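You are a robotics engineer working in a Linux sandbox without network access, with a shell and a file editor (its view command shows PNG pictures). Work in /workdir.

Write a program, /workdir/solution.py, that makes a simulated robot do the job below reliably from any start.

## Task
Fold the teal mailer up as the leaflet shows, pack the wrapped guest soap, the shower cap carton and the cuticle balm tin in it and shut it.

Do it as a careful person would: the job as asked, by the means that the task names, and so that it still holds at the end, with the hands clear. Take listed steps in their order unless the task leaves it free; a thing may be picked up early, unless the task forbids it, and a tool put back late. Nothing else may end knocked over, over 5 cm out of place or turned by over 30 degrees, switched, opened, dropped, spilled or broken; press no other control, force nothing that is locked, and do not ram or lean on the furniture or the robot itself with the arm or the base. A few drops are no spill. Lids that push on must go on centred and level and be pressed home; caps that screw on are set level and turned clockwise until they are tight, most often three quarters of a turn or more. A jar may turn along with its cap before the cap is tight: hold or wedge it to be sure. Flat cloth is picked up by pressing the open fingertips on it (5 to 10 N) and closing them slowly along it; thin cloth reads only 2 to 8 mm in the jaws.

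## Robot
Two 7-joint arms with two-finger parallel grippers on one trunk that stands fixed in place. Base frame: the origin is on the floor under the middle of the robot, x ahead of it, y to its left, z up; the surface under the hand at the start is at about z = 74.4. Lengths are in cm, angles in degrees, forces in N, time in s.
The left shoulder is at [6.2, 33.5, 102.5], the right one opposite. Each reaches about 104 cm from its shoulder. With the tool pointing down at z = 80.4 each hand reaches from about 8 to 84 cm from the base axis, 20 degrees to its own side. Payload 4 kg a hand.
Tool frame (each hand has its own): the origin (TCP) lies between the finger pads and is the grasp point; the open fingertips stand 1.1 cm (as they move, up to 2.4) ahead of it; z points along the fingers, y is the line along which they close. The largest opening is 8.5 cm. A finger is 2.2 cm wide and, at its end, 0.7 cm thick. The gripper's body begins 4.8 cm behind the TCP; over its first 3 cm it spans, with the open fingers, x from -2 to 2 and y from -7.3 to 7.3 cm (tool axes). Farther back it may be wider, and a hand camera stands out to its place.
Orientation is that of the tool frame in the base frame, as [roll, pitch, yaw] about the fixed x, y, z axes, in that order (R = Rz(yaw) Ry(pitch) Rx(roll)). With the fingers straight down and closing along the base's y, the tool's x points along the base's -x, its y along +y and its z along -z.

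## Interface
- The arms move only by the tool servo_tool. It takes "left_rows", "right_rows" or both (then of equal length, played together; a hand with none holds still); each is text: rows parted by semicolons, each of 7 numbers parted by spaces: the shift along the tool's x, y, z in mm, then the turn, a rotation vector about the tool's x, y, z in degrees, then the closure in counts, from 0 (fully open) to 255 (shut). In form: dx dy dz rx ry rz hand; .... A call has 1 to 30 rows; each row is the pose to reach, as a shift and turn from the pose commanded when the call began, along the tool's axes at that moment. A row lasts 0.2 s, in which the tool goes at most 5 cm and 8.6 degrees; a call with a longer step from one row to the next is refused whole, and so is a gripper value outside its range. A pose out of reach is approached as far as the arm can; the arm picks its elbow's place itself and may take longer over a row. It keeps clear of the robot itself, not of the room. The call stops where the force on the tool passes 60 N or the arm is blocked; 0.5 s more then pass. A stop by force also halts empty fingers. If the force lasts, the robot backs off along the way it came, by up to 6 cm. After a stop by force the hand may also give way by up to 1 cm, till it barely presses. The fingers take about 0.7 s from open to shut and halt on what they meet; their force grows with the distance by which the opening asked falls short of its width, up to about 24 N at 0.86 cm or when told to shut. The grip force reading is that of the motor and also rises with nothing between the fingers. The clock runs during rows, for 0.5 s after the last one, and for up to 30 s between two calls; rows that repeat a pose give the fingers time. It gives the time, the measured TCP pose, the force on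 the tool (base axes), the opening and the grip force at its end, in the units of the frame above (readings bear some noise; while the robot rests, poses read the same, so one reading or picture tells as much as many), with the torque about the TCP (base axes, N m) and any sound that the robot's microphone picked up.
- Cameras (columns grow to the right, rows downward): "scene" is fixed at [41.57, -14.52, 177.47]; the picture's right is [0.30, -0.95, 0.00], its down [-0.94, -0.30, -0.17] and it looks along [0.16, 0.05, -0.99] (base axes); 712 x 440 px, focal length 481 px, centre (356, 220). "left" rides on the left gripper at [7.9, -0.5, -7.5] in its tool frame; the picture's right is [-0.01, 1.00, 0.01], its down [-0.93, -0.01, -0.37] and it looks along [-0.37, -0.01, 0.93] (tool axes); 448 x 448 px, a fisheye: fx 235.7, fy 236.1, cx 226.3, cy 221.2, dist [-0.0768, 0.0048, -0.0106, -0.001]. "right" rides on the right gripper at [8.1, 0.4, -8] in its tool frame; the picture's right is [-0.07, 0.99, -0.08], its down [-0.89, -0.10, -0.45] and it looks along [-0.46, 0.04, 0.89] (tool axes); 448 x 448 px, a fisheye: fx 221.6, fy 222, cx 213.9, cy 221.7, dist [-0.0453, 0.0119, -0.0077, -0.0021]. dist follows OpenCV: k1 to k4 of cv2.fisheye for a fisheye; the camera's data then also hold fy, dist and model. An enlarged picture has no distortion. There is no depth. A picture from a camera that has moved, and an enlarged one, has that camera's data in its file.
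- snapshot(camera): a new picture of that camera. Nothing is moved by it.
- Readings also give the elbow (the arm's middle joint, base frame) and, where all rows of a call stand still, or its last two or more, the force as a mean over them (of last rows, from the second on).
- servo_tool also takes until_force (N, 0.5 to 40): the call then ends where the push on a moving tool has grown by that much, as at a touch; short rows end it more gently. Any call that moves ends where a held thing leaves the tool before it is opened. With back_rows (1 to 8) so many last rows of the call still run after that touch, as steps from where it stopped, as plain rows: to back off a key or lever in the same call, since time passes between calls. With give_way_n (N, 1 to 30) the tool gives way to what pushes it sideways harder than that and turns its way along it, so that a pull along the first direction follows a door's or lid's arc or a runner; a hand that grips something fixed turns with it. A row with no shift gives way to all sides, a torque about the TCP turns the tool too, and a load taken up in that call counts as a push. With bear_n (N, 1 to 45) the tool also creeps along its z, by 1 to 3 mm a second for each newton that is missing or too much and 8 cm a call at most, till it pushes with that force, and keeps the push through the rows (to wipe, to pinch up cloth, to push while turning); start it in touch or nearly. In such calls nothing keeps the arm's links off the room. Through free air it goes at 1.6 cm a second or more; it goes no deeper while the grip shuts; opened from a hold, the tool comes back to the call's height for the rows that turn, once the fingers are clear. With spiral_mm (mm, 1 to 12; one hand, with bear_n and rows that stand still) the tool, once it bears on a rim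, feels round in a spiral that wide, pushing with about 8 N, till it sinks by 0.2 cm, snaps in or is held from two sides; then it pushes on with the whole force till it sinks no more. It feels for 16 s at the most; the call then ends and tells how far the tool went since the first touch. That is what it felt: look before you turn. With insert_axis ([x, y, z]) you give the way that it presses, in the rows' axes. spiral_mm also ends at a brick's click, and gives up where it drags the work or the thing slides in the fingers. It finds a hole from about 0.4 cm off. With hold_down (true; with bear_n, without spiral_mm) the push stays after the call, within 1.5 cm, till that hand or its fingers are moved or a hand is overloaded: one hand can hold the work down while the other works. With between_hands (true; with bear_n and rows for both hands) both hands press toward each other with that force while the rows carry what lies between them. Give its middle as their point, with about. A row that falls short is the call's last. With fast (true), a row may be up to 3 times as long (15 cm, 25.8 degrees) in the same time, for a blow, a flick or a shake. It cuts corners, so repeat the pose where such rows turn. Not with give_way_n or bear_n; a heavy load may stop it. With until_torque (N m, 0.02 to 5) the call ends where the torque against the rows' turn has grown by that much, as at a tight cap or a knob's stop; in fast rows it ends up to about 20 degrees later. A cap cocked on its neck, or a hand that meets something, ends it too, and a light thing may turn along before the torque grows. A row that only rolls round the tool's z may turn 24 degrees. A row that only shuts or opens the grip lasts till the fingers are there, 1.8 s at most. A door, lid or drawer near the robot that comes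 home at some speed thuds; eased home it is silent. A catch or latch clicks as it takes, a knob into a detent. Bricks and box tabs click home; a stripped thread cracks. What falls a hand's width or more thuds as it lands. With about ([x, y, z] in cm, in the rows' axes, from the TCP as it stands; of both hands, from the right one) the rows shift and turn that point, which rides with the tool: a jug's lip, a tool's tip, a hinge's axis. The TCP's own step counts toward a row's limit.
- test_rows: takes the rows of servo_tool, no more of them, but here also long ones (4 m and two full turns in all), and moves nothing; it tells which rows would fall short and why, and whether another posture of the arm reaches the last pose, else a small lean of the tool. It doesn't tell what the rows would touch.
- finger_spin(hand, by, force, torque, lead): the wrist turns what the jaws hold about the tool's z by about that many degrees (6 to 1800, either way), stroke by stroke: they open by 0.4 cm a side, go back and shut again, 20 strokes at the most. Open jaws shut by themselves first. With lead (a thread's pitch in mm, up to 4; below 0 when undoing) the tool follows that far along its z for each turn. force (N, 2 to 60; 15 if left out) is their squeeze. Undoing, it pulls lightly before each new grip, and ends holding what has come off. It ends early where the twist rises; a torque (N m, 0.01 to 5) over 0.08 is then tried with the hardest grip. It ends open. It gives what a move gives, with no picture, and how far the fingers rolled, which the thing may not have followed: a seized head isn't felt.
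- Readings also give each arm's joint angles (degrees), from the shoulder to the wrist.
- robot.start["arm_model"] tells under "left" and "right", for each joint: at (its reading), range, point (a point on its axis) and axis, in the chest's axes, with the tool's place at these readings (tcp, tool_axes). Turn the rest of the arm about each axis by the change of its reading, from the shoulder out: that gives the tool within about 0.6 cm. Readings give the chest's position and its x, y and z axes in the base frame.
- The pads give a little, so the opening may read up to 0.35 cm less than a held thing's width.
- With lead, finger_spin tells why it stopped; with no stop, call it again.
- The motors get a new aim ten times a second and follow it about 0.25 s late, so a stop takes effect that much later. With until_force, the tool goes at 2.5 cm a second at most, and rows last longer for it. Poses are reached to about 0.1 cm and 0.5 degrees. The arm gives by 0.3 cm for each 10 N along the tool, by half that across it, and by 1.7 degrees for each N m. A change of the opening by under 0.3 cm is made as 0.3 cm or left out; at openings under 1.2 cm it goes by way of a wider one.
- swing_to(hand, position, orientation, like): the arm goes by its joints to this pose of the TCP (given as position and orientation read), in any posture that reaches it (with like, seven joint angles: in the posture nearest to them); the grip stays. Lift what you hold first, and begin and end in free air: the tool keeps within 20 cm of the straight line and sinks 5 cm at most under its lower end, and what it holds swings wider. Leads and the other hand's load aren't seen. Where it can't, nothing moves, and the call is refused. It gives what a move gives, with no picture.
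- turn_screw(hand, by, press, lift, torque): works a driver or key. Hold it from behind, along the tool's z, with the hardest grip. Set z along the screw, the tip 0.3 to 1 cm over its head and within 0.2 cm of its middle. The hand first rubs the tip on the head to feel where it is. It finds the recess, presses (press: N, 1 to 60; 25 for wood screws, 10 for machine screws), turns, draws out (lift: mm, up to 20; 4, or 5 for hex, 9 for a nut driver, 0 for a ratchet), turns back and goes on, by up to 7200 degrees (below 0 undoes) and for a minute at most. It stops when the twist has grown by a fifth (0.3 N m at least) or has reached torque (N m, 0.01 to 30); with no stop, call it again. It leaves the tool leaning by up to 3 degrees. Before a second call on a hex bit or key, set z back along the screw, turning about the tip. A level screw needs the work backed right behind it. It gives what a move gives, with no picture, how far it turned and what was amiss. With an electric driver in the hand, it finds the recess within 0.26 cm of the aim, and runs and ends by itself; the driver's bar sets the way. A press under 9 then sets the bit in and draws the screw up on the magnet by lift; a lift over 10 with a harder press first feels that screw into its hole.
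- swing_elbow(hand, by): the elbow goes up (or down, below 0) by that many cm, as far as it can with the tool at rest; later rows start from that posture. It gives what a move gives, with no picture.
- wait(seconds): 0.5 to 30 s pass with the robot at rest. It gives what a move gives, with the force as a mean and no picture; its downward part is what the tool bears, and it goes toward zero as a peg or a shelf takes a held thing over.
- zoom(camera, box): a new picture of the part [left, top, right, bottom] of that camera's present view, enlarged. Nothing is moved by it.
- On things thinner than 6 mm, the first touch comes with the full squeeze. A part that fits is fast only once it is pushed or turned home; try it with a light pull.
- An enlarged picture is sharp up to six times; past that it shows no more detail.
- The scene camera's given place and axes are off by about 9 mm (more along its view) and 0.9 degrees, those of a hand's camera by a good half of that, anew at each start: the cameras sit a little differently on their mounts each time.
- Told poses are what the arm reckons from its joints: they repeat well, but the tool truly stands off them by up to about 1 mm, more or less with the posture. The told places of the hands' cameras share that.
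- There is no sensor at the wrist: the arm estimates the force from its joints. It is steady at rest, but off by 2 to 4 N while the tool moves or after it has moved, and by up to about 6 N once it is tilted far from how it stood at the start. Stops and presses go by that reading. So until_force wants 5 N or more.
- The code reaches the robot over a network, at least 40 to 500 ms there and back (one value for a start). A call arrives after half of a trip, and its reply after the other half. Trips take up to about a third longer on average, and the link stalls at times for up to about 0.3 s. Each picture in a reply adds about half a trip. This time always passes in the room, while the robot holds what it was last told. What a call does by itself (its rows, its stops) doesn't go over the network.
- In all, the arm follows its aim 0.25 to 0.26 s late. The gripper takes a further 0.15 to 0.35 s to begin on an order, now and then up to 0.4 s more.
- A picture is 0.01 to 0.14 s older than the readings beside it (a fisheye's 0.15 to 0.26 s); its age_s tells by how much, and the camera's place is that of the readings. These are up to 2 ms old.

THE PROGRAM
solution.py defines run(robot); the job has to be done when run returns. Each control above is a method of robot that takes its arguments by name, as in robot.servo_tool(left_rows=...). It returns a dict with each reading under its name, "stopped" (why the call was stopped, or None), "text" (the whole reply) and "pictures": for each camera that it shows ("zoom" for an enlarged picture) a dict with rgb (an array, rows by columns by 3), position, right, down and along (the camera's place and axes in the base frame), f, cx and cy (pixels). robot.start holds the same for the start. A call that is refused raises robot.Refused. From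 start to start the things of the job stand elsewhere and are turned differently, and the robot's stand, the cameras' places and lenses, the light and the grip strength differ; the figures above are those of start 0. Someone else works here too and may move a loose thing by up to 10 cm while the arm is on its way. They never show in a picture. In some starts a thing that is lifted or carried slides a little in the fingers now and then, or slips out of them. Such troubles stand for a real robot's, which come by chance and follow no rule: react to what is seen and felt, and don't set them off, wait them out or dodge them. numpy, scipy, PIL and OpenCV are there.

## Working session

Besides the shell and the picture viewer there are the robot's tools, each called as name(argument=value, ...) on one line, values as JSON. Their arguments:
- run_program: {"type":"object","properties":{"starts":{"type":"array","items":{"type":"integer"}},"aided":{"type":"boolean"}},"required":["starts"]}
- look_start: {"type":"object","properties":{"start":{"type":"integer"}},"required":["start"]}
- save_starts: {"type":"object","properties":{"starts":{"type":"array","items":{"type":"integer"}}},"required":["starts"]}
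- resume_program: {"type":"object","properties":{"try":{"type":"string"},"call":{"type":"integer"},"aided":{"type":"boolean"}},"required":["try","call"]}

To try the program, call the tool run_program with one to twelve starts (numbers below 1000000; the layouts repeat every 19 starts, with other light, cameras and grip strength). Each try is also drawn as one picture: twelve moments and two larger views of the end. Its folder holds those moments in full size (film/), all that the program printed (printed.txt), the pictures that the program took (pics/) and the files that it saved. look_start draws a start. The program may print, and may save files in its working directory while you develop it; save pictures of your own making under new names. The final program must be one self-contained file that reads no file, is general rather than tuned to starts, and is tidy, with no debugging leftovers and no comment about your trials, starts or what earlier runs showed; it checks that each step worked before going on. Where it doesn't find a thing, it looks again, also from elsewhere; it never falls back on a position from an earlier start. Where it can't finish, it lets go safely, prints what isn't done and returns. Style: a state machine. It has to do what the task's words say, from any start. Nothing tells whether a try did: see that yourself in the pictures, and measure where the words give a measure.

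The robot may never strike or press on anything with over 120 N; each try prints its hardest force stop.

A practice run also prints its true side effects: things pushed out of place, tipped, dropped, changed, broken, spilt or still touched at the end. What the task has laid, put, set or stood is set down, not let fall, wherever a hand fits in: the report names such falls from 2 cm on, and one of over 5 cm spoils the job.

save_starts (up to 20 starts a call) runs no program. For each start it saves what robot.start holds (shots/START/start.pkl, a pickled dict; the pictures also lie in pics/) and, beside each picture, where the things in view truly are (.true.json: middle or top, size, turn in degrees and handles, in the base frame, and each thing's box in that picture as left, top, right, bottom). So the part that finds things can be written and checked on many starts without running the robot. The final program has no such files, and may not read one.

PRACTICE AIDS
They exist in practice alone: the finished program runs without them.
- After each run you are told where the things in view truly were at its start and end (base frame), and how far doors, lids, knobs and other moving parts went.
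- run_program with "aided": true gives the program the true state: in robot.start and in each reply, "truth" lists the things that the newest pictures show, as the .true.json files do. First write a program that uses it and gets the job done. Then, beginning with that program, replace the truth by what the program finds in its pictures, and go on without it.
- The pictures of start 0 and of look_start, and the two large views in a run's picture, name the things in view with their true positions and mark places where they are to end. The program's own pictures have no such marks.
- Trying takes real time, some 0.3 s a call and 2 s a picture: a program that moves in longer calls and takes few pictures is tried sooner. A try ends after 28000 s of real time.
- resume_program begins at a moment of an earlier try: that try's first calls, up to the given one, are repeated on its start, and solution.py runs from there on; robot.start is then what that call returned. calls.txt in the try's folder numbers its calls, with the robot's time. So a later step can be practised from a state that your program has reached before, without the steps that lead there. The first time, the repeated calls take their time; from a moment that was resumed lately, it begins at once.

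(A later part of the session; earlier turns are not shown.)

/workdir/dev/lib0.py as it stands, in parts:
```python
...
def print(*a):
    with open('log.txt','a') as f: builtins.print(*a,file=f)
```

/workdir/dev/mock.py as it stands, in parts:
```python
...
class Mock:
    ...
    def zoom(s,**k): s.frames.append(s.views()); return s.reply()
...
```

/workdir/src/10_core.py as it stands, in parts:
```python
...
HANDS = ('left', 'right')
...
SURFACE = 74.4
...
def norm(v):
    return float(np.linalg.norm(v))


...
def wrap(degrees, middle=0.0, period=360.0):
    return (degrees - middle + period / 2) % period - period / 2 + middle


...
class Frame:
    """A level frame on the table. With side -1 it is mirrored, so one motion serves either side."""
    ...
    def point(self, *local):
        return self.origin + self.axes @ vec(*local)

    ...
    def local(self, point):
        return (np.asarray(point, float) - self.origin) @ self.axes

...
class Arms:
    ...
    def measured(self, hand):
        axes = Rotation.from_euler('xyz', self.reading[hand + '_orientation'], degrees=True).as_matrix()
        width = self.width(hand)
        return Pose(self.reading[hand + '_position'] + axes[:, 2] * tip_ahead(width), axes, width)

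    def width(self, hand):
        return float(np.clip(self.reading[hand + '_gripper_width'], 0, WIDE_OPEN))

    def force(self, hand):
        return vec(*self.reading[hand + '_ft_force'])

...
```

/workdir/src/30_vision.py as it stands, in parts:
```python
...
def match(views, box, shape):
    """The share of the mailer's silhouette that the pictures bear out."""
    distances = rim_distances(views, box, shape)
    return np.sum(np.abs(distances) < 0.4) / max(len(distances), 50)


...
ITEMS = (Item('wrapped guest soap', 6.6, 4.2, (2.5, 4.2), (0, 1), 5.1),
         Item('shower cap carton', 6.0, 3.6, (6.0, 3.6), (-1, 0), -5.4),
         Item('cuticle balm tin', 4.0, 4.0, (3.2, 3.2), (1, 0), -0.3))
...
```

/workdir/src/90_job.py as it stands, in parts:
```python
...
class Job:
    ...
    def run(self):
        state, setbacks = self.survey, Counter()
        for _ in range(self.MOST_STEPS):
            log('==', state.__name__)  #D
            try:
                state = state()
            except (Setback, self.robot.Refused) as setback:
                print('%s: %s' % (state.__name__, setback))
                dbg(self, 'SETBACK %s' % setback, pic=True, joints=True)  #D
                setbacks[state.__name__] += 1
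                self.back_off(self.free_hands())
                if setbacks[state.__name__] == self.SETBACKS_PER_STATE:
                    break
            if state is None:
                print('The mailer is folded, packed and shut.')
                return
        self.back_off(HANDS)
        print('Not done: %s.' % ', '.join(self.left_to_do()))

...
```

```bash
cd /workdir; cat dev/mock.py; nproc; free -g; ls shots/0 shots/0/pics; python -c "import mujoco; print(mujoco.__version__)"
```

```text
"""Rough offline replica built from my own measurements: hinged blank, floating grippers, IK check."""
import mujoco, numpy as np, pickle, math, cv2, json
from scipy.spatial.transform import Rotation as Rot
from scipy.spatial import ConvexHull
def ahead(w): return math.sqrt(5.75**2-(w/2-.57)**2)-3.3
def rect(a,b,c,d): return [(a,c),(b,c),(b,d),(a,d)]
PAN={'base':(None,None,None,rect(-9.58,9.58,-5.6,5.6),0),
 'front wall':('base',(0,-5.6),(-1,0),rect(-9.33,9.33,-11.4,-5.6),18.7),
 'back wall':('base',(0,5.6),(1,0),rect(-9.33,9.33,5.6,11.39),18.7),
 'lid':('back wall',(0,11.39),(1,0),rect(-8.75,8.75,11.39,22.36),17.5),
 'tuck flap':('lid',(0,22.36),(1,0),[(-8.3,22.36),(8.3,22.36),(8.3,25.5),(7.7,26.9),(6.3,27.5),(-6.3,27.5),(-7.7,26.9),(-8.3,25.5)],16.6)}
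for n,s in (('right',1),('left',-1)):
    m=lambda P,t=1:[(s*a,t*b) for a,b in P]
    ear=[(9.33,5.85),(14.3,5.85),(14.7,6.25),(14.7,9.7),(12.1,11.05),(9.33,11.2)]
    PAN[n+' front ear']=('front wall',(s*9.33,0),(0,-s),m(ear,-1),5.35); PAN[n+' back ear']=('back wall',(s*9.33,0),(0,-s),m(ear),5.35)
    PAN[n+' outer wall']=('base',(s*9.58,0),(0,-s),m(rect(9.58,15.38,-5.6,5.6)),11.2)
    PAN[n+' wall top']=(n+' outer wall',(s*15.38,0),(0,-s),m(rect(15.38,15.87,-5.3,5.3)),10.6)
    PAN[n+' inner wall']=(n+' wall top',(s*15.87,0),(0,-s),m([(15.87,-5.3),(21.5,-5),(21.5,5),(15.87,5.3)]),10.6)
    PAN[n+' lid wing']=('lid',(s*8.75,0),(0,-s),m([(8.75,11.68),(9.7,11.84),(10.5,12.2),(11.25,12.76),(12.2,13.76),(13.75,16.1),(13.8,20.05),(8.75,21.85)]),10.2)
EDGES={0: (35.4, -6), 1: (32.7, -14), 2: (38.1, 8), 3: (29.8, 0), 4: (36.4, 6), 5: (43.4, -10), 6: (38.8, -2), 7: (42.0, -14), 8: (28.0, -13), 9: (37.9, 11), 10: (45.4, -10), 11: (34.2, 9), 12: (32.2, -10), 13: (31.8, 11), 14: (28.3, -2), 15: (43.0, -11), 16: (35.1, -8), 17: (36.3, -4), 18: (42.4, 4)}
class Refused(Exception): pass
class Arm:
    def __init__(s,m,c):
        s.q0=np.radians(m['at']); s.q=s.q0.copy(); s.lim=np.radians(m['range']); s.P=np.array(m['point'])+c; s.A=np.array(m['axis']); s.t=np.array(m['tcp'])+c; s.R=Rot.from_matrix(np.array(m['tool_axes']).T).as_matrix()
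    def fk(s,q):
        R=np.eye(3); t=np.zeros(3); P=[];A=[]
        for i in range(7):
            P.append(R@s.P[i]+t); A.append(R@s.A[i]); Ri=cv2.Rodrigues(s.A[i]*(q[i]-s.q0[i]))[0]; t=t+R@(s.P[i]-Ri@s.P[i]); R=R@Ri
        return R@s.t+t,R@s.R,np.array(P),np.array(A)
    def ik(s,p,R,n=8,like=None):
        for i in range(n):
            t,Q,P,A=s.fk(s.q); e=np.r_[(p-t)/30,cv2.Rodrigues(R@Q.T)[0].ravel()]; J=np.vstack([np.cross(A,t-P).T/30,A.T])
            if like is None and abs(e).max()<2e-4: break
            for _ in range(2):
                Ji=J.T@np.linalg.inv(J@J.T+1e-4*np.eye(6)); d=Ji@e
                out=(s.q+d<s.lim[:,0])|(s.q+d>s.lim[:,1])
                if not out.any() or like is not None: break
                J=J*~(out&(np.minimum(s.q-s.lim[:,0],s.lim[:,1]-s.q)<1e-3))
            if like is not None and i<n-4: d+=.5*(np.eye(7)-Ji@J)@(like-s.q)
            s.q=np.clip(s.q+d*min(1,.15/max(abs(d).max(),1e-9)),*s.lim.T)
        t,Q,s.pts,_=s.fk(s.q); s.line=np.vstack([np.linspace(a,b,8) for a,b in((s.pts[1],s.pts[3]),(s.pts[3],s.pts[5]),(s.pts[5],t-Q[:,2]*18))])
        return np.linalg.norm(p-t)+30*np.linalg.norm(cv2.Rodrigues(R@Q.T)[0])
class Mock:
    Refused=Refused
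    def __init__(s,layout=17,k=1.,hard=.3,frac=.55,mu=1.,muc=.4,box=None,sets={},items=True,physics=True,quiet=False):
        st=pickle.load(open(f'/workdir/shots/{layout}/start.pkl','rb')); s.st=st; s.frac=frac; s.hard=hard; s.quiet=quiet
        th={t['name']:t for c in('left','right','scene') for t in json.load(open(f'/workdir/shots/{layout}/pics/000_{c}.true.json'))['things']}
        M=th['teal mailer']; s.T=T=M['foot_top_z'][0]; s.edge=ex,ea=EDGES[layout]; bx,by,byaw=box or (*M['centre'][:2],M['yaw'])
        f=lambda *a:' '.join('%.5f'%(v/100) for v in a)
        def body(n):
            par,h,ax,P,L=PAN[n]; lo,hi=np.min(P,0),np.max(P,0)
            shape=f'type="box" pos="{f(*(lo+hi)/2,0)}" size="{f(*(hi-lo)/2,.09)}"' if (len(P)==4 or 'tuck' in n) and 'inner' not in n else f'type="mesh" mesh="{n}"'
            j='<freejoint name="box"/>' if par is None else f'<joint name="{n}" pos="{f(*h,0)}" axis="{ax[0]} {ax[1]} 0" stiffness="{k*.0095*L}" damping="{2e-4*L}" armature="2e-5" frictionloss="{1e-4*L}" range="-170 {100 if "top" in n else 172}"/>'
            return f'<body name="{n}" '+(f'pos="{f(bx,by,T+.1)}" euler="0 0 {byaw}"' if par is None else '')+f'>{j}<geom name="{n}" {shape} density="230" friction="{muc}" rgba=".1 .6 .6 1"/>'+''.join(body(c) for c in PAN if PAN[c][0]==n)+'</body>'
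        X='<mujoco><option timestep="0.001" integrator="implicitfast" cone="elliptic" impratio="10"><flag midphase="disable" multiccd="enable"/></option><default><geom solref=".003 1" solimp=".98 .999 .0005"/></default><asset>'
        for n,v in PAN.items(): X+=f'<mesh name="{n}" vertex="'+' '.join(f(a,b,z) for a,b in v[3] for z in(-.09,.09))+'"/>'
        c,sn=math.cos(math.radians(ea)),math.sin(math.radians(ea))
        X+=f'</asset><worldbody><geom name="table" type="box" size=".35 .8 .015" pos="{f(ex+35*c,35*sn,T-1.5)}" euler="0 0 {ea}" friction=".4" rgba=".7 .7 .5 1"/>'+body('base')
        s.items={}
        for n in ('wrapped guest soap','shower cap carton','cuticle balm tin') if items else ():
            t=s.items[n]=th[n]; X+=f'<body name="{n}" pos="{f(*t["centre"])}" euler="0 0 {t["yaw"]}"><freejoint/><geom name="{n}" type="box" size="{f(*np.array(t["size"])/2)}" mass=".03" friction=".4" rgba=".9 .5 .7 1"/></body>'
        E=A=''
        for h in 'lr':
            X+=f'<body name="m{h}" mocap="true" pos="0 0 2"/><body name="{h}" pos="0 0 2" gravcomp="1"><freejoint name="{h}"/><inertial pos="0 0 0" mass="1" diaginertia=".02 .02 .02"/>'
            ct='contype="2" conaffinity="5"' if h=='l' else 'contype="4" conaffinity="3"'
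            G=lambda n,ty,sz,p,e='0 0 0',fr=.6:f'<geom name="{h}.{n}" type="{ty}" size="{f(*sz)}" pos="{f(*p)}" euler="{e}" {ct} friction="{fr}" rgba=".35 .35 .35 1"/>'
            X+=G('palm','box',(1.6,3.8,2),(0,0,-6.9))+G('body','cylinder',(3.75,2.3),(0,0,-10.8))+G('wrist','cylinder',(4.4,10),(0,0,-23))+G('cam','box',(1.4,1.4,1.4),(8.7,0,-9),'0 -25 0')+G('stalk','box',(2.3,.6,.4),(5.7,0,-10.5),'0 -25 0')+G('module','box',(2.3,4.6,1.4),(6.2,0,-14.5))+G('plug','box',(1.3,1.8,2.3),(-5,0,-10.2))
            for i,sg in enumerate((1,-1)):
                X+=G(f'link{i}','box',(1.95,.6,2.6),(0,sg*5,-5),'10 0 0')+G(f'inlink{i}','box',(1.95,.6,3.2),(0,sg*2,-5),'10 0 0')
                X+=f'<body name="{h}f{i}" gravcomp="1"><inertial pos="0 0 0" mass=".05" diaginertia="1e-5 1e-5 1e-5"/><joint name="{h}y{i}" type="slide" axis="0 {sg} 0" damping="60" armature=".3"/><joint name="{h}z{i}" type="slide" axis="0 0 1" damping="200" armature=".3"/>'+G(f'pad{i}','box',(1.1,.32,1.9),(0,sg*.32,-1.9),fr=mu)+G(f'knee{i}','box',(1.35,1.55,.55),(0,sg*1.7,-4.7),f'{-20*sg} 0 0')+'</body>'
                A+=f'<position joint="{h}y{i}" kp="5600" forcerange="-24 24"/><position joint="{h}z{i}" kp="50000"/>'
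            X+='</body>'; E+=f'<weld body1="m{h}" body2="{h}" solref="-880 -60" solimp=".5 .5 .1"/><joint joint1="{h}y0" joint2="{h}y1" solref=".003 1"/>'
        s.m=m=mujoco.MjModel.from_xml_string(X+f'</worldbody><equality>{E}</equality><actuator>{A}</actuator></mujoco>'); s.d=d=mujoco.MjData(m)
        s.names=[n for n in PAN if n!='base']; s.adr=np.array([m.joint(n).qposadr[0] for n in s.names]); s.latched=set(); s.jid=np.array([m.joint(n).id for n in s.names]); s.M0=k*.0023*np.array([PAN[n][4] for n in s.names]); s.peak=np.full(len(s.names),.21)
        for n,v in sets.items():
            for a,nn in zip(s.adr,s.names):
                if n in nn and (n!='lid' or nn==n): m.qpos_spring[a]=d.qpos[a]=math.radians(v); s.peak[s.names.index(nn)]=.21+math.radians(v)/frac
        s.arm={h:Arm(st['arm_model'][h],np.array(st['chest position'])) for h in('left','right')}
        s.cmd={h:[np.array(st[h+'_position']),Rot.from_euler('xyz',st[h+'_orientation'],degrees=True),8.5] for h in s.arm}; s.w={h:8.5 for h in s.arm}
        s.seen={}; s.warn={}; s.sound=''; s.frames=[]; s.track=[]
        for h in s.arm: s.place(h)
        s.play({},.3); s.seen={}; s.start=s.reply(); s.start.update(pictures=st['pictures'],arm_model=st['arm_model']); s.start['chest position']=st['chest position']
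    def place(s,h):
        p,R,w=s.cmd[h]; s.d.joint(h[0]).qpos[:]=np.r_[p/100,np.roll(R.as_quat(),1)]
        for i in (0,1): s.d.joint(f'{h[0]}y{i}').qpos[0]=s.w[h]/200; s.d.joint(f'{h[0]}z{i}').qpos[0]=ahead(s.w[h])/100
    def force(s,h): return (s.d.body(h[0]).xpos-s.d.mocap_pos[int(h=='right')])*1650
    def play(s,to,dur,until=None):
        m,d=s.m,s.d; n=max(1,round(dur/.01)); fr={h:list(v) for h,v in s.cmd.items()}; f6=np.zeros(6)
        Q={h:np.roll((fr[h][1]*Rot.from_rotvec(np.outer(np.arange(1,n+1)/n,(fr[h][1].inv()*to.get(h,fr[h])[1]).as_rotvec()))).as_quat(),1,1) for h in fr}
        for k in range(n):
            for i,h in enumerate(s.arm):
                b=to.get(h,fr[h]); d.mocap_pos[i]=(fr[h][0]+(b[0]-fr[h][0])*(k+1)/n)/100; d.mocap_quat[i]=Q[h][k]
                s.w[h]+=min(.12,max(-.12,b[2]-s.w[h])); w=min(8.5,max(0,d.joint(h[0]+'y0').qpos[0]*200)); a=ahead(w)
                d.ctrl[4*i:4*i+4]=[(s.w[h] if s.w[h]>.01 or w<.08 else -.8)/200,a/100]*2
                for g,p,q in (('link',(w/2+2.6,a-5),(5.5+1.1*w/8.5,-6.3-2.6*w/8.5)),('inlink',(w/2+.95,a-4.3),(1.3,-7.5))):
                    for ii,sg in enumerate((1,-1)):
                        G=m.geom(f'{h[0]}.{g}{ii}'); t=-sg*math.atan2(p[0]-q[0],p[1]-q[1])/2; G.pos[:]=0,sg*(p[0]+q[0])/200,(p[1]+q[1])/200; G.quat[:]=math.cos(t),math.sin(t),0,0
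            mujoco.mj_step(m,d,10)
            q=d.qpos[s.adr]; s.peak=np.maximum(s.peak,abs(q)); gap=s.peak-s.frac*(s.peak-.21); free=m.jnt_stiffness[s.jid]<2.9
            m.qpos_spring[s.adr[free]]=np.clip(m.qpos_spring[s.adr],q-gap,q+.6*gap)[free]; m.jnt_stiffness[s.jid[free]]=(s.M0*(1+s.hard*(s.peak-.21)/1.57)/gap)[free]
            for sd in('left','right'):
                J=[d.joint(f'{sd} {x}') for x in('outer wall','wall top','inner wall')]; q=np.degrees([x.qpos[0] for x in J])
                if sd not in s.latched and q[0]>85 and q.sum()>267:
                    s.latched.add(sd); s.sound+='\nsound: a click'
                    for x in J: jj=m.joint(x.name); jj.stiffness[0]=3; m.dof_damping[jj.dofadr[0]]=.05; m.qpos_spring[jj.qposadr[0]]=math.radians(80 if 'top' in x.name else 99.5 if 'inner' in x.name else 90)
            s.F={'l':np.zeros(3),'r':np.zeros(3)}
            if k%4==3 or k==n-1:
                tot={}
                for ci,c in enumerate(d.contact):
                    a,b=m.geom(c.geom1).name,m.geom(c.geom2).name
                    if a[1]!='.' and b[1]!='.' and 'table' in (a,b): continue
                    mujoco.mj_contactForce(m,d,ci,f6); key=tuple(sorted((a,b),key=lambda x:(x[1]!='.',x))); tot[key]=tot.get(key,0)+f6[0]
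                    for x,sg in((a,-1),(b,1)):
                        if x[1]=='.': s.F[x[0]]+=sg*f6[:3]@c.frame.reshape(3,3)
                for key,v in tot.items(): s.seen[key]=max(s.seen.get(key,0),v)
                if until and any(np.linalg.norm(s.F[h[0]]-s.F0[h[0]])>until for h in to):
                    for i,h in enumerate(s.arm): s.cmd[h]=[d.body(h[0]).xpos*100,Rot.from_quat(np.roll(d.body(h[0]).xquat,-1)),s.cmd[h][2]]
                    return True
        s.cmd.update({h:list(v) for h,v in to.items()})
    def reach(s,h,p,R):
        a=s.arm[h]; q0=a.q.copy(); e=a.ik(p,R.as_matrix(),14); s.track.append((h,'row',p,R)); mg=np.degrees(np.minimum(a.q-a.lim[:,0],a.lim[:,1]-a.q))
        def W(k,v): s.warn[h[0]+':'+k]=max(s.warn.get(h[0]+':'+k,-999),round(float(v),1))
        if e>.3: W('SHORT',e)
        if abs(a.q-q0).max()>.8: W('spin',math.degrees(abs(a.q-q0).max()))
        if all(hasattr(b,'line') for b in s.arm.values()):
            gap=np.linalg.norm(s.arm['left'].line[:,None]-s.arm['right'].line,axis=2).min()
            if gap<14: W('armgap',14-gap)
        if a.line[:,2].min()<s.T+7: W('low',s.T+7-a.line[:,2].min())
        for i in np.where(mg<[4,4,4,3,4,4,10])[0]: W('j%d'%(i+1),abs(math.degrees(a.q[i])))
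        for x in np.linspace(p,a.pts[5],5):
            if x[0]<21 and abs(x[1])<43 and 80<x[2]<95: W('beam',21-x[0])
        ex,ea=s.edge
        for x in list(np.linspace(p,a.pts[5],4)):
            v=(x[0]-ex)*math.cos(math.radians(ea))+x[1]*math.sin(math.radians(ea))+4.5-42-.25*(x[2]-s.T)
            if v>0 and x[2]<s.T+35 and x[0]>68: W('leaflet?',v)
    def reply(s,stopped=None):
        d=s.d; r={'t':d.time,'stopped':stopped,'text':'t: 0'+s.sound,'pictures':{}}; s.sound=''
        for h in s.arm:
            b=d.body(h[0]); r.update({h+'_position':list(b.xpos*100),h+'_orientation':list(Rot.from_quat(np.roll(b.xquat,-1)).as_euler('xyz',degrees=True)),h+'_ft_force':list(s.F[h[0]]),h+'_gripper_width':d.joint(h[0]+'y0').qpos[0]*200,h+'_joint angles':list(np.degrees(s.arm[h].q)),h+'_wrist_torque':[0,0,0],h+'_elbow':list(s.arm[h].fk(s.arm[h].q)[2][3])})
        def T(n,b,**k):
            R=d.body(b).xmat.reshape(3,3); return dict(name=n,centre=list(d.body(b).xpos*100),yaw=math.degrees(math.atan2(R[1,0],R[0,0])),tilt=round(math.degrees(math.acos(min(1,R[2,2])))),foot_top_z=[s.T,s.T+.2],**k)
        r['truth']=[T('teal mailer','base')]+[T(n,n,size=t['size']) for n,t in s.items.items()]+[dict(name='teal mailer '+n,now=math.degrees(d.qpos[a])) for n,a in zip(s.names,s.adr)]
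        return r
    def servo_tool(s,left_rows=None,right_rows=None,until_force=None):
        rows={h:np.array([x.split() for x in t.split(';')],float) for h,t in(('left',left_rows),('right',right_rows)) if t}; c={h:list(v) for h,v in s.cmd.items()}; s.F0=s.F
        for i in range(len(next(iter(rows.values())))):
            to={h:(c[h][0]+c[h][1].apply(r[i,:3]/10),c[h][1]*Rot.from_rotvec(r[i,3:6],degrees=True),8.5*(1-r[i,6]/255)) for h,r in rows.items()}
            L=max(np.linalg.norm(to[h][0]-s.cmd[h][0]) for h in to)
            if L>5 or max((to[h][1].inv()*s.cmd[h][1]).magnitude() for h in to)>.1501 or any(not 0<=r[i,6]<=255 for r in rows.values()): raise Refused('row')
            for h in to: s.reach(h,*to[h][:2])
            if s.play(to,max(.2,L/2.5) if until_force else .2,until_force): s.play({},.5); return s.reply('stopped in row %d: touch'%(i+1))
        s.play({},.6); return s.reply()
    def swing_to(s,hand,position,orientation,like):
        s.cmd[hand][:2]=np.array(position),Rot.from_euler('xyz',orientation,degrees=True); a=s.arm[hand]; a.q=np.radians(like); e=a.ik(s.cmd[hand][0],s.cmd[hand][1].as_matrix(),60,np.radians(like)); s.reach(hand,*s.cmd[hand][:2]); s.track.append((hand,'swing',*s.cmd[hand][:2])); s.place(hand); s.play({},.2); return s.reply()
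    def wait(s,seconds): s.play({},min(seconds,1)); return s.reply()
    def zoom(s,**k): s.frames.append(s.views()); return s.reply()
    def report(s):
        sh=lambda n:n if n[1]=='.' else ''.join(x[0] for x in n.split()) if ' ' in n else n
        o=' '.join('%s/%s:%.0f'%(sh(a),sh(b),v) for (a,b),v in sorted(s.seen.items()) if v>(.3 if a[1]=='.' else 1.5))+(' WARN %s'%s.warn if s.warn else ''); s.seen={}; s.warn={}; return o
    def views(s):
        m,d=s.m,s.d; B=d.body('base'); R0=B.xmat.reshape(3,3); yaw=math.atan2(R0[1,0],R0[0,0]); faces=[]
        for g in range(1,m.ngeom):
            z=m.geom_size[g]
            if m.geom_type[g]==7: i=m.geom_dataid[g]; V=m.mesh_vert[m.mesh_vertadr[i]:][:m.mesh_vertnum[i]]
            elif m.geom_type[g]==6: V=np.array([(a,b,c) for a in(-1,1) for b in(-1,1) for c in(-1,1)])*z
            else: V=np.array([(z[0]*math.cos(a),z[0]*math.sin(a),c*z[1]) for a in np.arange(10)*.628 for c in(-1,1)])
            V=(V@d.geom_xmat[g].reshape(3,3).T+d.geom_xpos[g]-B.xpos)*100-(0,0,7); H=ConvexHull(V); faces+=[(V[t],e,m.geom_rgba[g,2::-1]) for t,e in zip(H.simplices,H.equations)]
        out=[]; yy,xx=np.mgrid[:260,:340]; xx=(xx-170)/7; yy=(130-yy)/7
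        for az,el in((-1.1,.55),(0,.02)):
            a=az+yaw; w=np.array([math.cos(a)*math.cos(el),math.sin(a)*math.cos(el),math.sin(el)]); r=np.array([-math.sin(a),math.cos(a),0]); u=np.cross(w,r); im=np.full((260,340,3),235,np.uint8); zb=np.full((260,340),-1e9)
            for V,e,c in faces:
                if e[:3]@w<1e-3: continue
                k=np.zeros((260,340),np.uint8); cv2.fillConvexPoly(k,np.int32(np.c_[170+7*V@r,130-7*V@u]),1); k=k>0
                z=np.clip(-(e[3]+xx[k]*(e[:3]@r)+yy[k]*(e[:3]@u))/(e[:3]@w),(V@w).min(),(V@w).max()); ok=z>zb[k]; k[k]=ok; zb[k]=z[ok]; im[k]=c*255*(.8+.45*(e[:3]@(.6*u+.6*r+.5*w)))
            out.append(im)
        return np.hstack(out)
2
               total        used        free      shared  buff/cache   available
Mem:               3           0           3           0           0           3
Swap:              0           0           0
shots/0:
pics
start.pkl

shots/0/pics:
000_left.json
000_left.png
000_left.true.json
000_right.json
000_right.png
000_right.true.json
000_scene.json
000_scene.png
000_scene.true.json
3.10.0
```

View /workdir/start0/pics/000_scene.png

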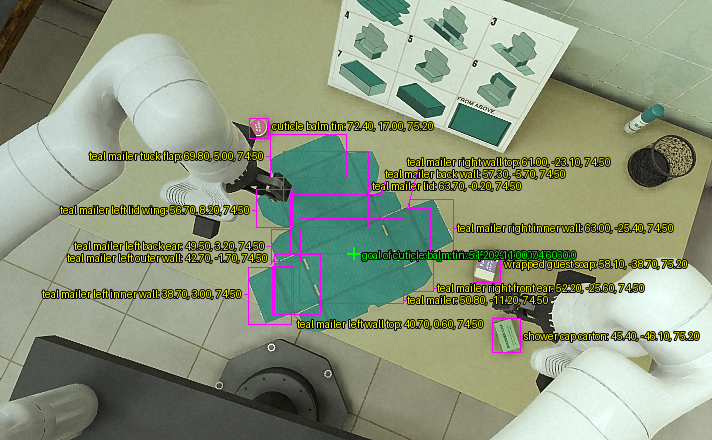

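```bash
cd /workdir; sed -i 's/^ELBOW_UP, ELBOW_OUT = .*/ELBOW_UP, ELBOW_OUT = [-17, 18, -7, 95, -20, 72, 88], [-57, 38, -77, 93, 17, 71, 51]/' src/10_core.py
cat > dev/debug.py <<'EOF'


import builtins, pickle, time
np.set_printoptions(precision=1,suppress=True,linewidth=200)
def log(*a):
    with open('log.txt','a') as f: builtins.print(*a,file=f)
TRUTH={}; FRESH=set(); DBG={}; SCENE=MOCK=JOB=None; PICS=True
def dbg_truth(r):
    for t in r.get('truth',[]):
        n=t['name'].replace('teal mailer ',''); TRUTH[n]=t; FRESH.add(n)
def dbg_reply(r):
    FRESH.clear(); dbg_truth(r)
    for l in r['text'].split('\n'):
        if not l.startswith(('left_','right_','t:','chest','left joint','right joint','stops so')): log('  !',l[:230])
def true_frame(z=None):
    m=TRUTH['teal mailer']
    return Frame([*m['centre'][:2],m['foot_top_z'][0] if z is None else z],m['yaw'])
class Counted:
    def __init__(s,robot): s.r=robot; s.n=0; s.start=robot.start; s.Refused=robot.Refused; s.t=0
    def __getattr__(s,k):
        def f(**kw):
            s.n+=1; r=getattr(s.r,k)(**kw); dbg_truth(r); s.t=r.get('t',s.t); return r
        return f
def dbg_begin(robot):
    global SCENE
    r=Counted(robot); dbg_truth(robot.start); DBG['t0']=time.time()
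    SCENE=robot.start.get('pictures',{}).get('scene') or r.snapshot(camera='scene')['pictures']['scene']
    return r
def dbg(job,tag,frame=None,pic=False,joints=False):
    a=job.arms; F=frame or job.box or Frame((0,0,SURFACE),0)
    if pic and job.box and (PICS or 'SETBACK' in tag):
        c=SCENE
        d=job.box.point(0,2,4)-c['position']; k=c['f']/(d@c['along']); x,y=c['cx']+k*(d@c['right']),c['cy']+k*(d@c['down'])
        job.robot.zoom(camera='scene',box=[int(max(0,x-28*k)),int(max(0,y-22*k)),int(min(711,x+28*k)),int(min(439,y+22*k))])
    o='%s #%d t=%.0f'%(tag,job.robot.n,a.reading['t'])
    for h in HANDS: o+=' |%s%s F%s w%.2f'%(h[0],F.local(a.measured(h).tip),np.round(a.force(h)@F.axes).astype(int),a.width(h))+(str(np.round(a.reading[h+'_joint angles']).astype(int)) if joints else '')
    m=TRUTH.get('teal mailer')
    if m: o+=' |M%s %.0f %s '%(F.local(m['centre']),wrap(m['yaw']-F.yaw),m['tilt'])+' '.join('%s=%.0f'%(''.join(x[0] for x in n.split()),t['now']) for n,t in sorted(TRUTH.items()) if 'now' in t and abs(t['now'])>.6 and n in FRESH)
    if tag in('set down','pushed','shut'): o+=' '.join(' %s%s %.0f'%(i.name[:3],F.local(TRUTH[i.name]['centre']),wrap(TRUTH[i.name]['yaw']-F.yaw-90,0,180)) for i in ITEMS if i.name in FRESH and norm(F.local(TRUTH[i.name]['centre']))<14)
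    log(' '.join(o.split()))
def dbg_fit(job,views,box,shape,creases):
    m=TRUTH.get('teal mailer')
    o='fit #%d t=%.0f r=%.0f %s %.1f match %.2f'%(job.robot.n,job.robot.t,time.time()-DBG['t0'],box.origin,box.yaw,match(views,box,shape))+''.join(' %s=%.0f'%(c,shape[c]) for c in creases)
    if m: o+=' |M%s %.1f '%(box.local(m['centre']),wrap(m['yaw']-box.yaw))+' '.join('%s=%.0f'%(''.join(x[0] for x in n.split()),t['now']) for n,t in sorted(TRUTH.items()) if 'now' in t and abs(t['now'])>.6 and n in FRESH)
    log(' '.join(o.split()))
def dbg_item(item,found):
    t=TRUTH.get(item.name)
    log('  item',item.name[:7],'none' if found is None else '%s %.0f score %.2f'%(found.origin[:2],found.yaw,DBG['score'])+(' err %s %.0f'%((found.origin-t['centre'])[:2],wrap(found.yaw-t['yaw'],0,180)) if t else ''))
def dbg_state(job,name):
    log('==',name,'#%d'%job.robot.n)
    if not MOCK:
        fr=lambda f:f and (list(f.origin),f.yaw)
        d={k:v for k,v in vars(job).items() if k not in('robot','arms','eyes','box','table','packed','shifted')}
        d.update(state=name,box=fr(job.box),table=fr(job.table),packed=[i.name for i in job.packed],height=job.eyes.height,mounts=job.eyes.mounts,empty=job.arms.empty,preload=job.arms.preload,aim={h:(p.tip,p.axes,p.width) for h,p in job.arms.aim.items()})
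        DBG.setdefault('states',{})[job.robot.n]=pickle.dumps(d); pickle.dump(DBG['states'],open('states.pkl','wb'))
EOF
sed -i "s/            log('==', state.__name__)  #D/            dbg_state(self, state.__name__)  #D/" src/90_job.py
echo "" > dev/all.py; echo "PICS=False" > dev/nopic.py
python - <<'EOF'
import pickle
st=pickle.load(open('/workdir/shots/17/start.pkl','rb'))
for c,p in st['pictures'].items(): print(c,{k:v for k,v in p.items() if k!='rgb'})
print([k for k in st])
EOF
python - <<'EOF'
import json
for t in json.load(open('/workdir/shots/17/pics/000_scene.true.json'))['things']:
    if 'mailer ' not in t['name']: print(t)
EOF
```

```text
scene {'position': array([ 37.82, -21.18, 172.7 ]), 'right': array([ 0.9345, -0.3561,  0.    ]), 'down': array([-0.34  , -0.8922, -0.2972]), 'along': array([ 0.1058,  0.2777, -0.9548]), 'f': 451.1, 'cx': 356.0, 'cy': 220.0, 'age_s': 0.104}
right {'position': array([ 41.38, -21.29, 112.7 ]), 'right': array([-0.1013,  0.9946, -0.0205]), 'down': array([0.9032, 0.1006, 0.4172]), 'along': array([ 0.417 ,  0.0238, -0.9086]), 'f': 216.2, 'cx': 223.7, 'cy': 235.9, 'fy': 216.6, 'dist': array([-0.0494,  0.0055, -0.0093, -0.0013]), 'model': 'fisheye', 'age_s': 0.172}
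left {'position': array([ 35.3 ,  15.76, 115.54]), 'right': array([ 0.0063,  0.9999, -0.014 ]), 'down': array([ 9.124e-01, -1.000e-04,  4.093e-01]), 'along': array([ 0.4092, -0.0153, -0.9124]), 'f': 219.5, 'cx': 228.7, 'cy': 212.6, 'fy': 219.9, 'dist': array([-0.0299, -0.0056, -0.0111, -0.0015]), 'model': 'fisheye', 'age_s': 0.186}
['stopped', 'text', 't', 'left_position', 'left_orientation', 'left_ft_force', 'left_wrist_torque', 'left_gripper_width', 'left_grip_force', 'left_joint angles', 'left_elbow', 'right_position', 'right_orientation', 'right_ft_force', 'right_wrist_torque', 'right_gripper_width', 'right_grip_force', 'right_joint angles', 'right_elbow', 'chest position', 'chest axes', 'pictures', 'arm_model']
{'name': 'teal mailer', 'centre': [51.9, 2.8, 74.9], 'size': [19.1, 11.2, 0.2], 'yaw': -97.0, 'tilt': 0, 'foot_top_z': [74.8, 75.0], 'box': [347, 190, 416, 281]}
{'name': 'wrapped guest soap', 'centre': [64.2, -23.4, 75.7], 'size': [7.0, 4.5, 1.8], 'yaw': -145.0, 'tilt': 0, 'foot_top_z': [74.8, 76.6]}
{'name': 'shower cap carton', 'centre': [40.5, -25.9, 75.7], 'size': [6.0, 3.6, 1.7], 'yaw': -27.0, 'tilt': 0, 'foot_top_z': [74.8, 76.5], 'box': [364, 367, 395, 390]}
{'name': 'cuticle balm tin', 'centre': [47.4, 33.3, 75.6], 'size': [3.7, 3.7, 1.6], 'yaw': -134.0, 'tilt': 0, 'foot_top_z': [74.8, 76.4]}
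```

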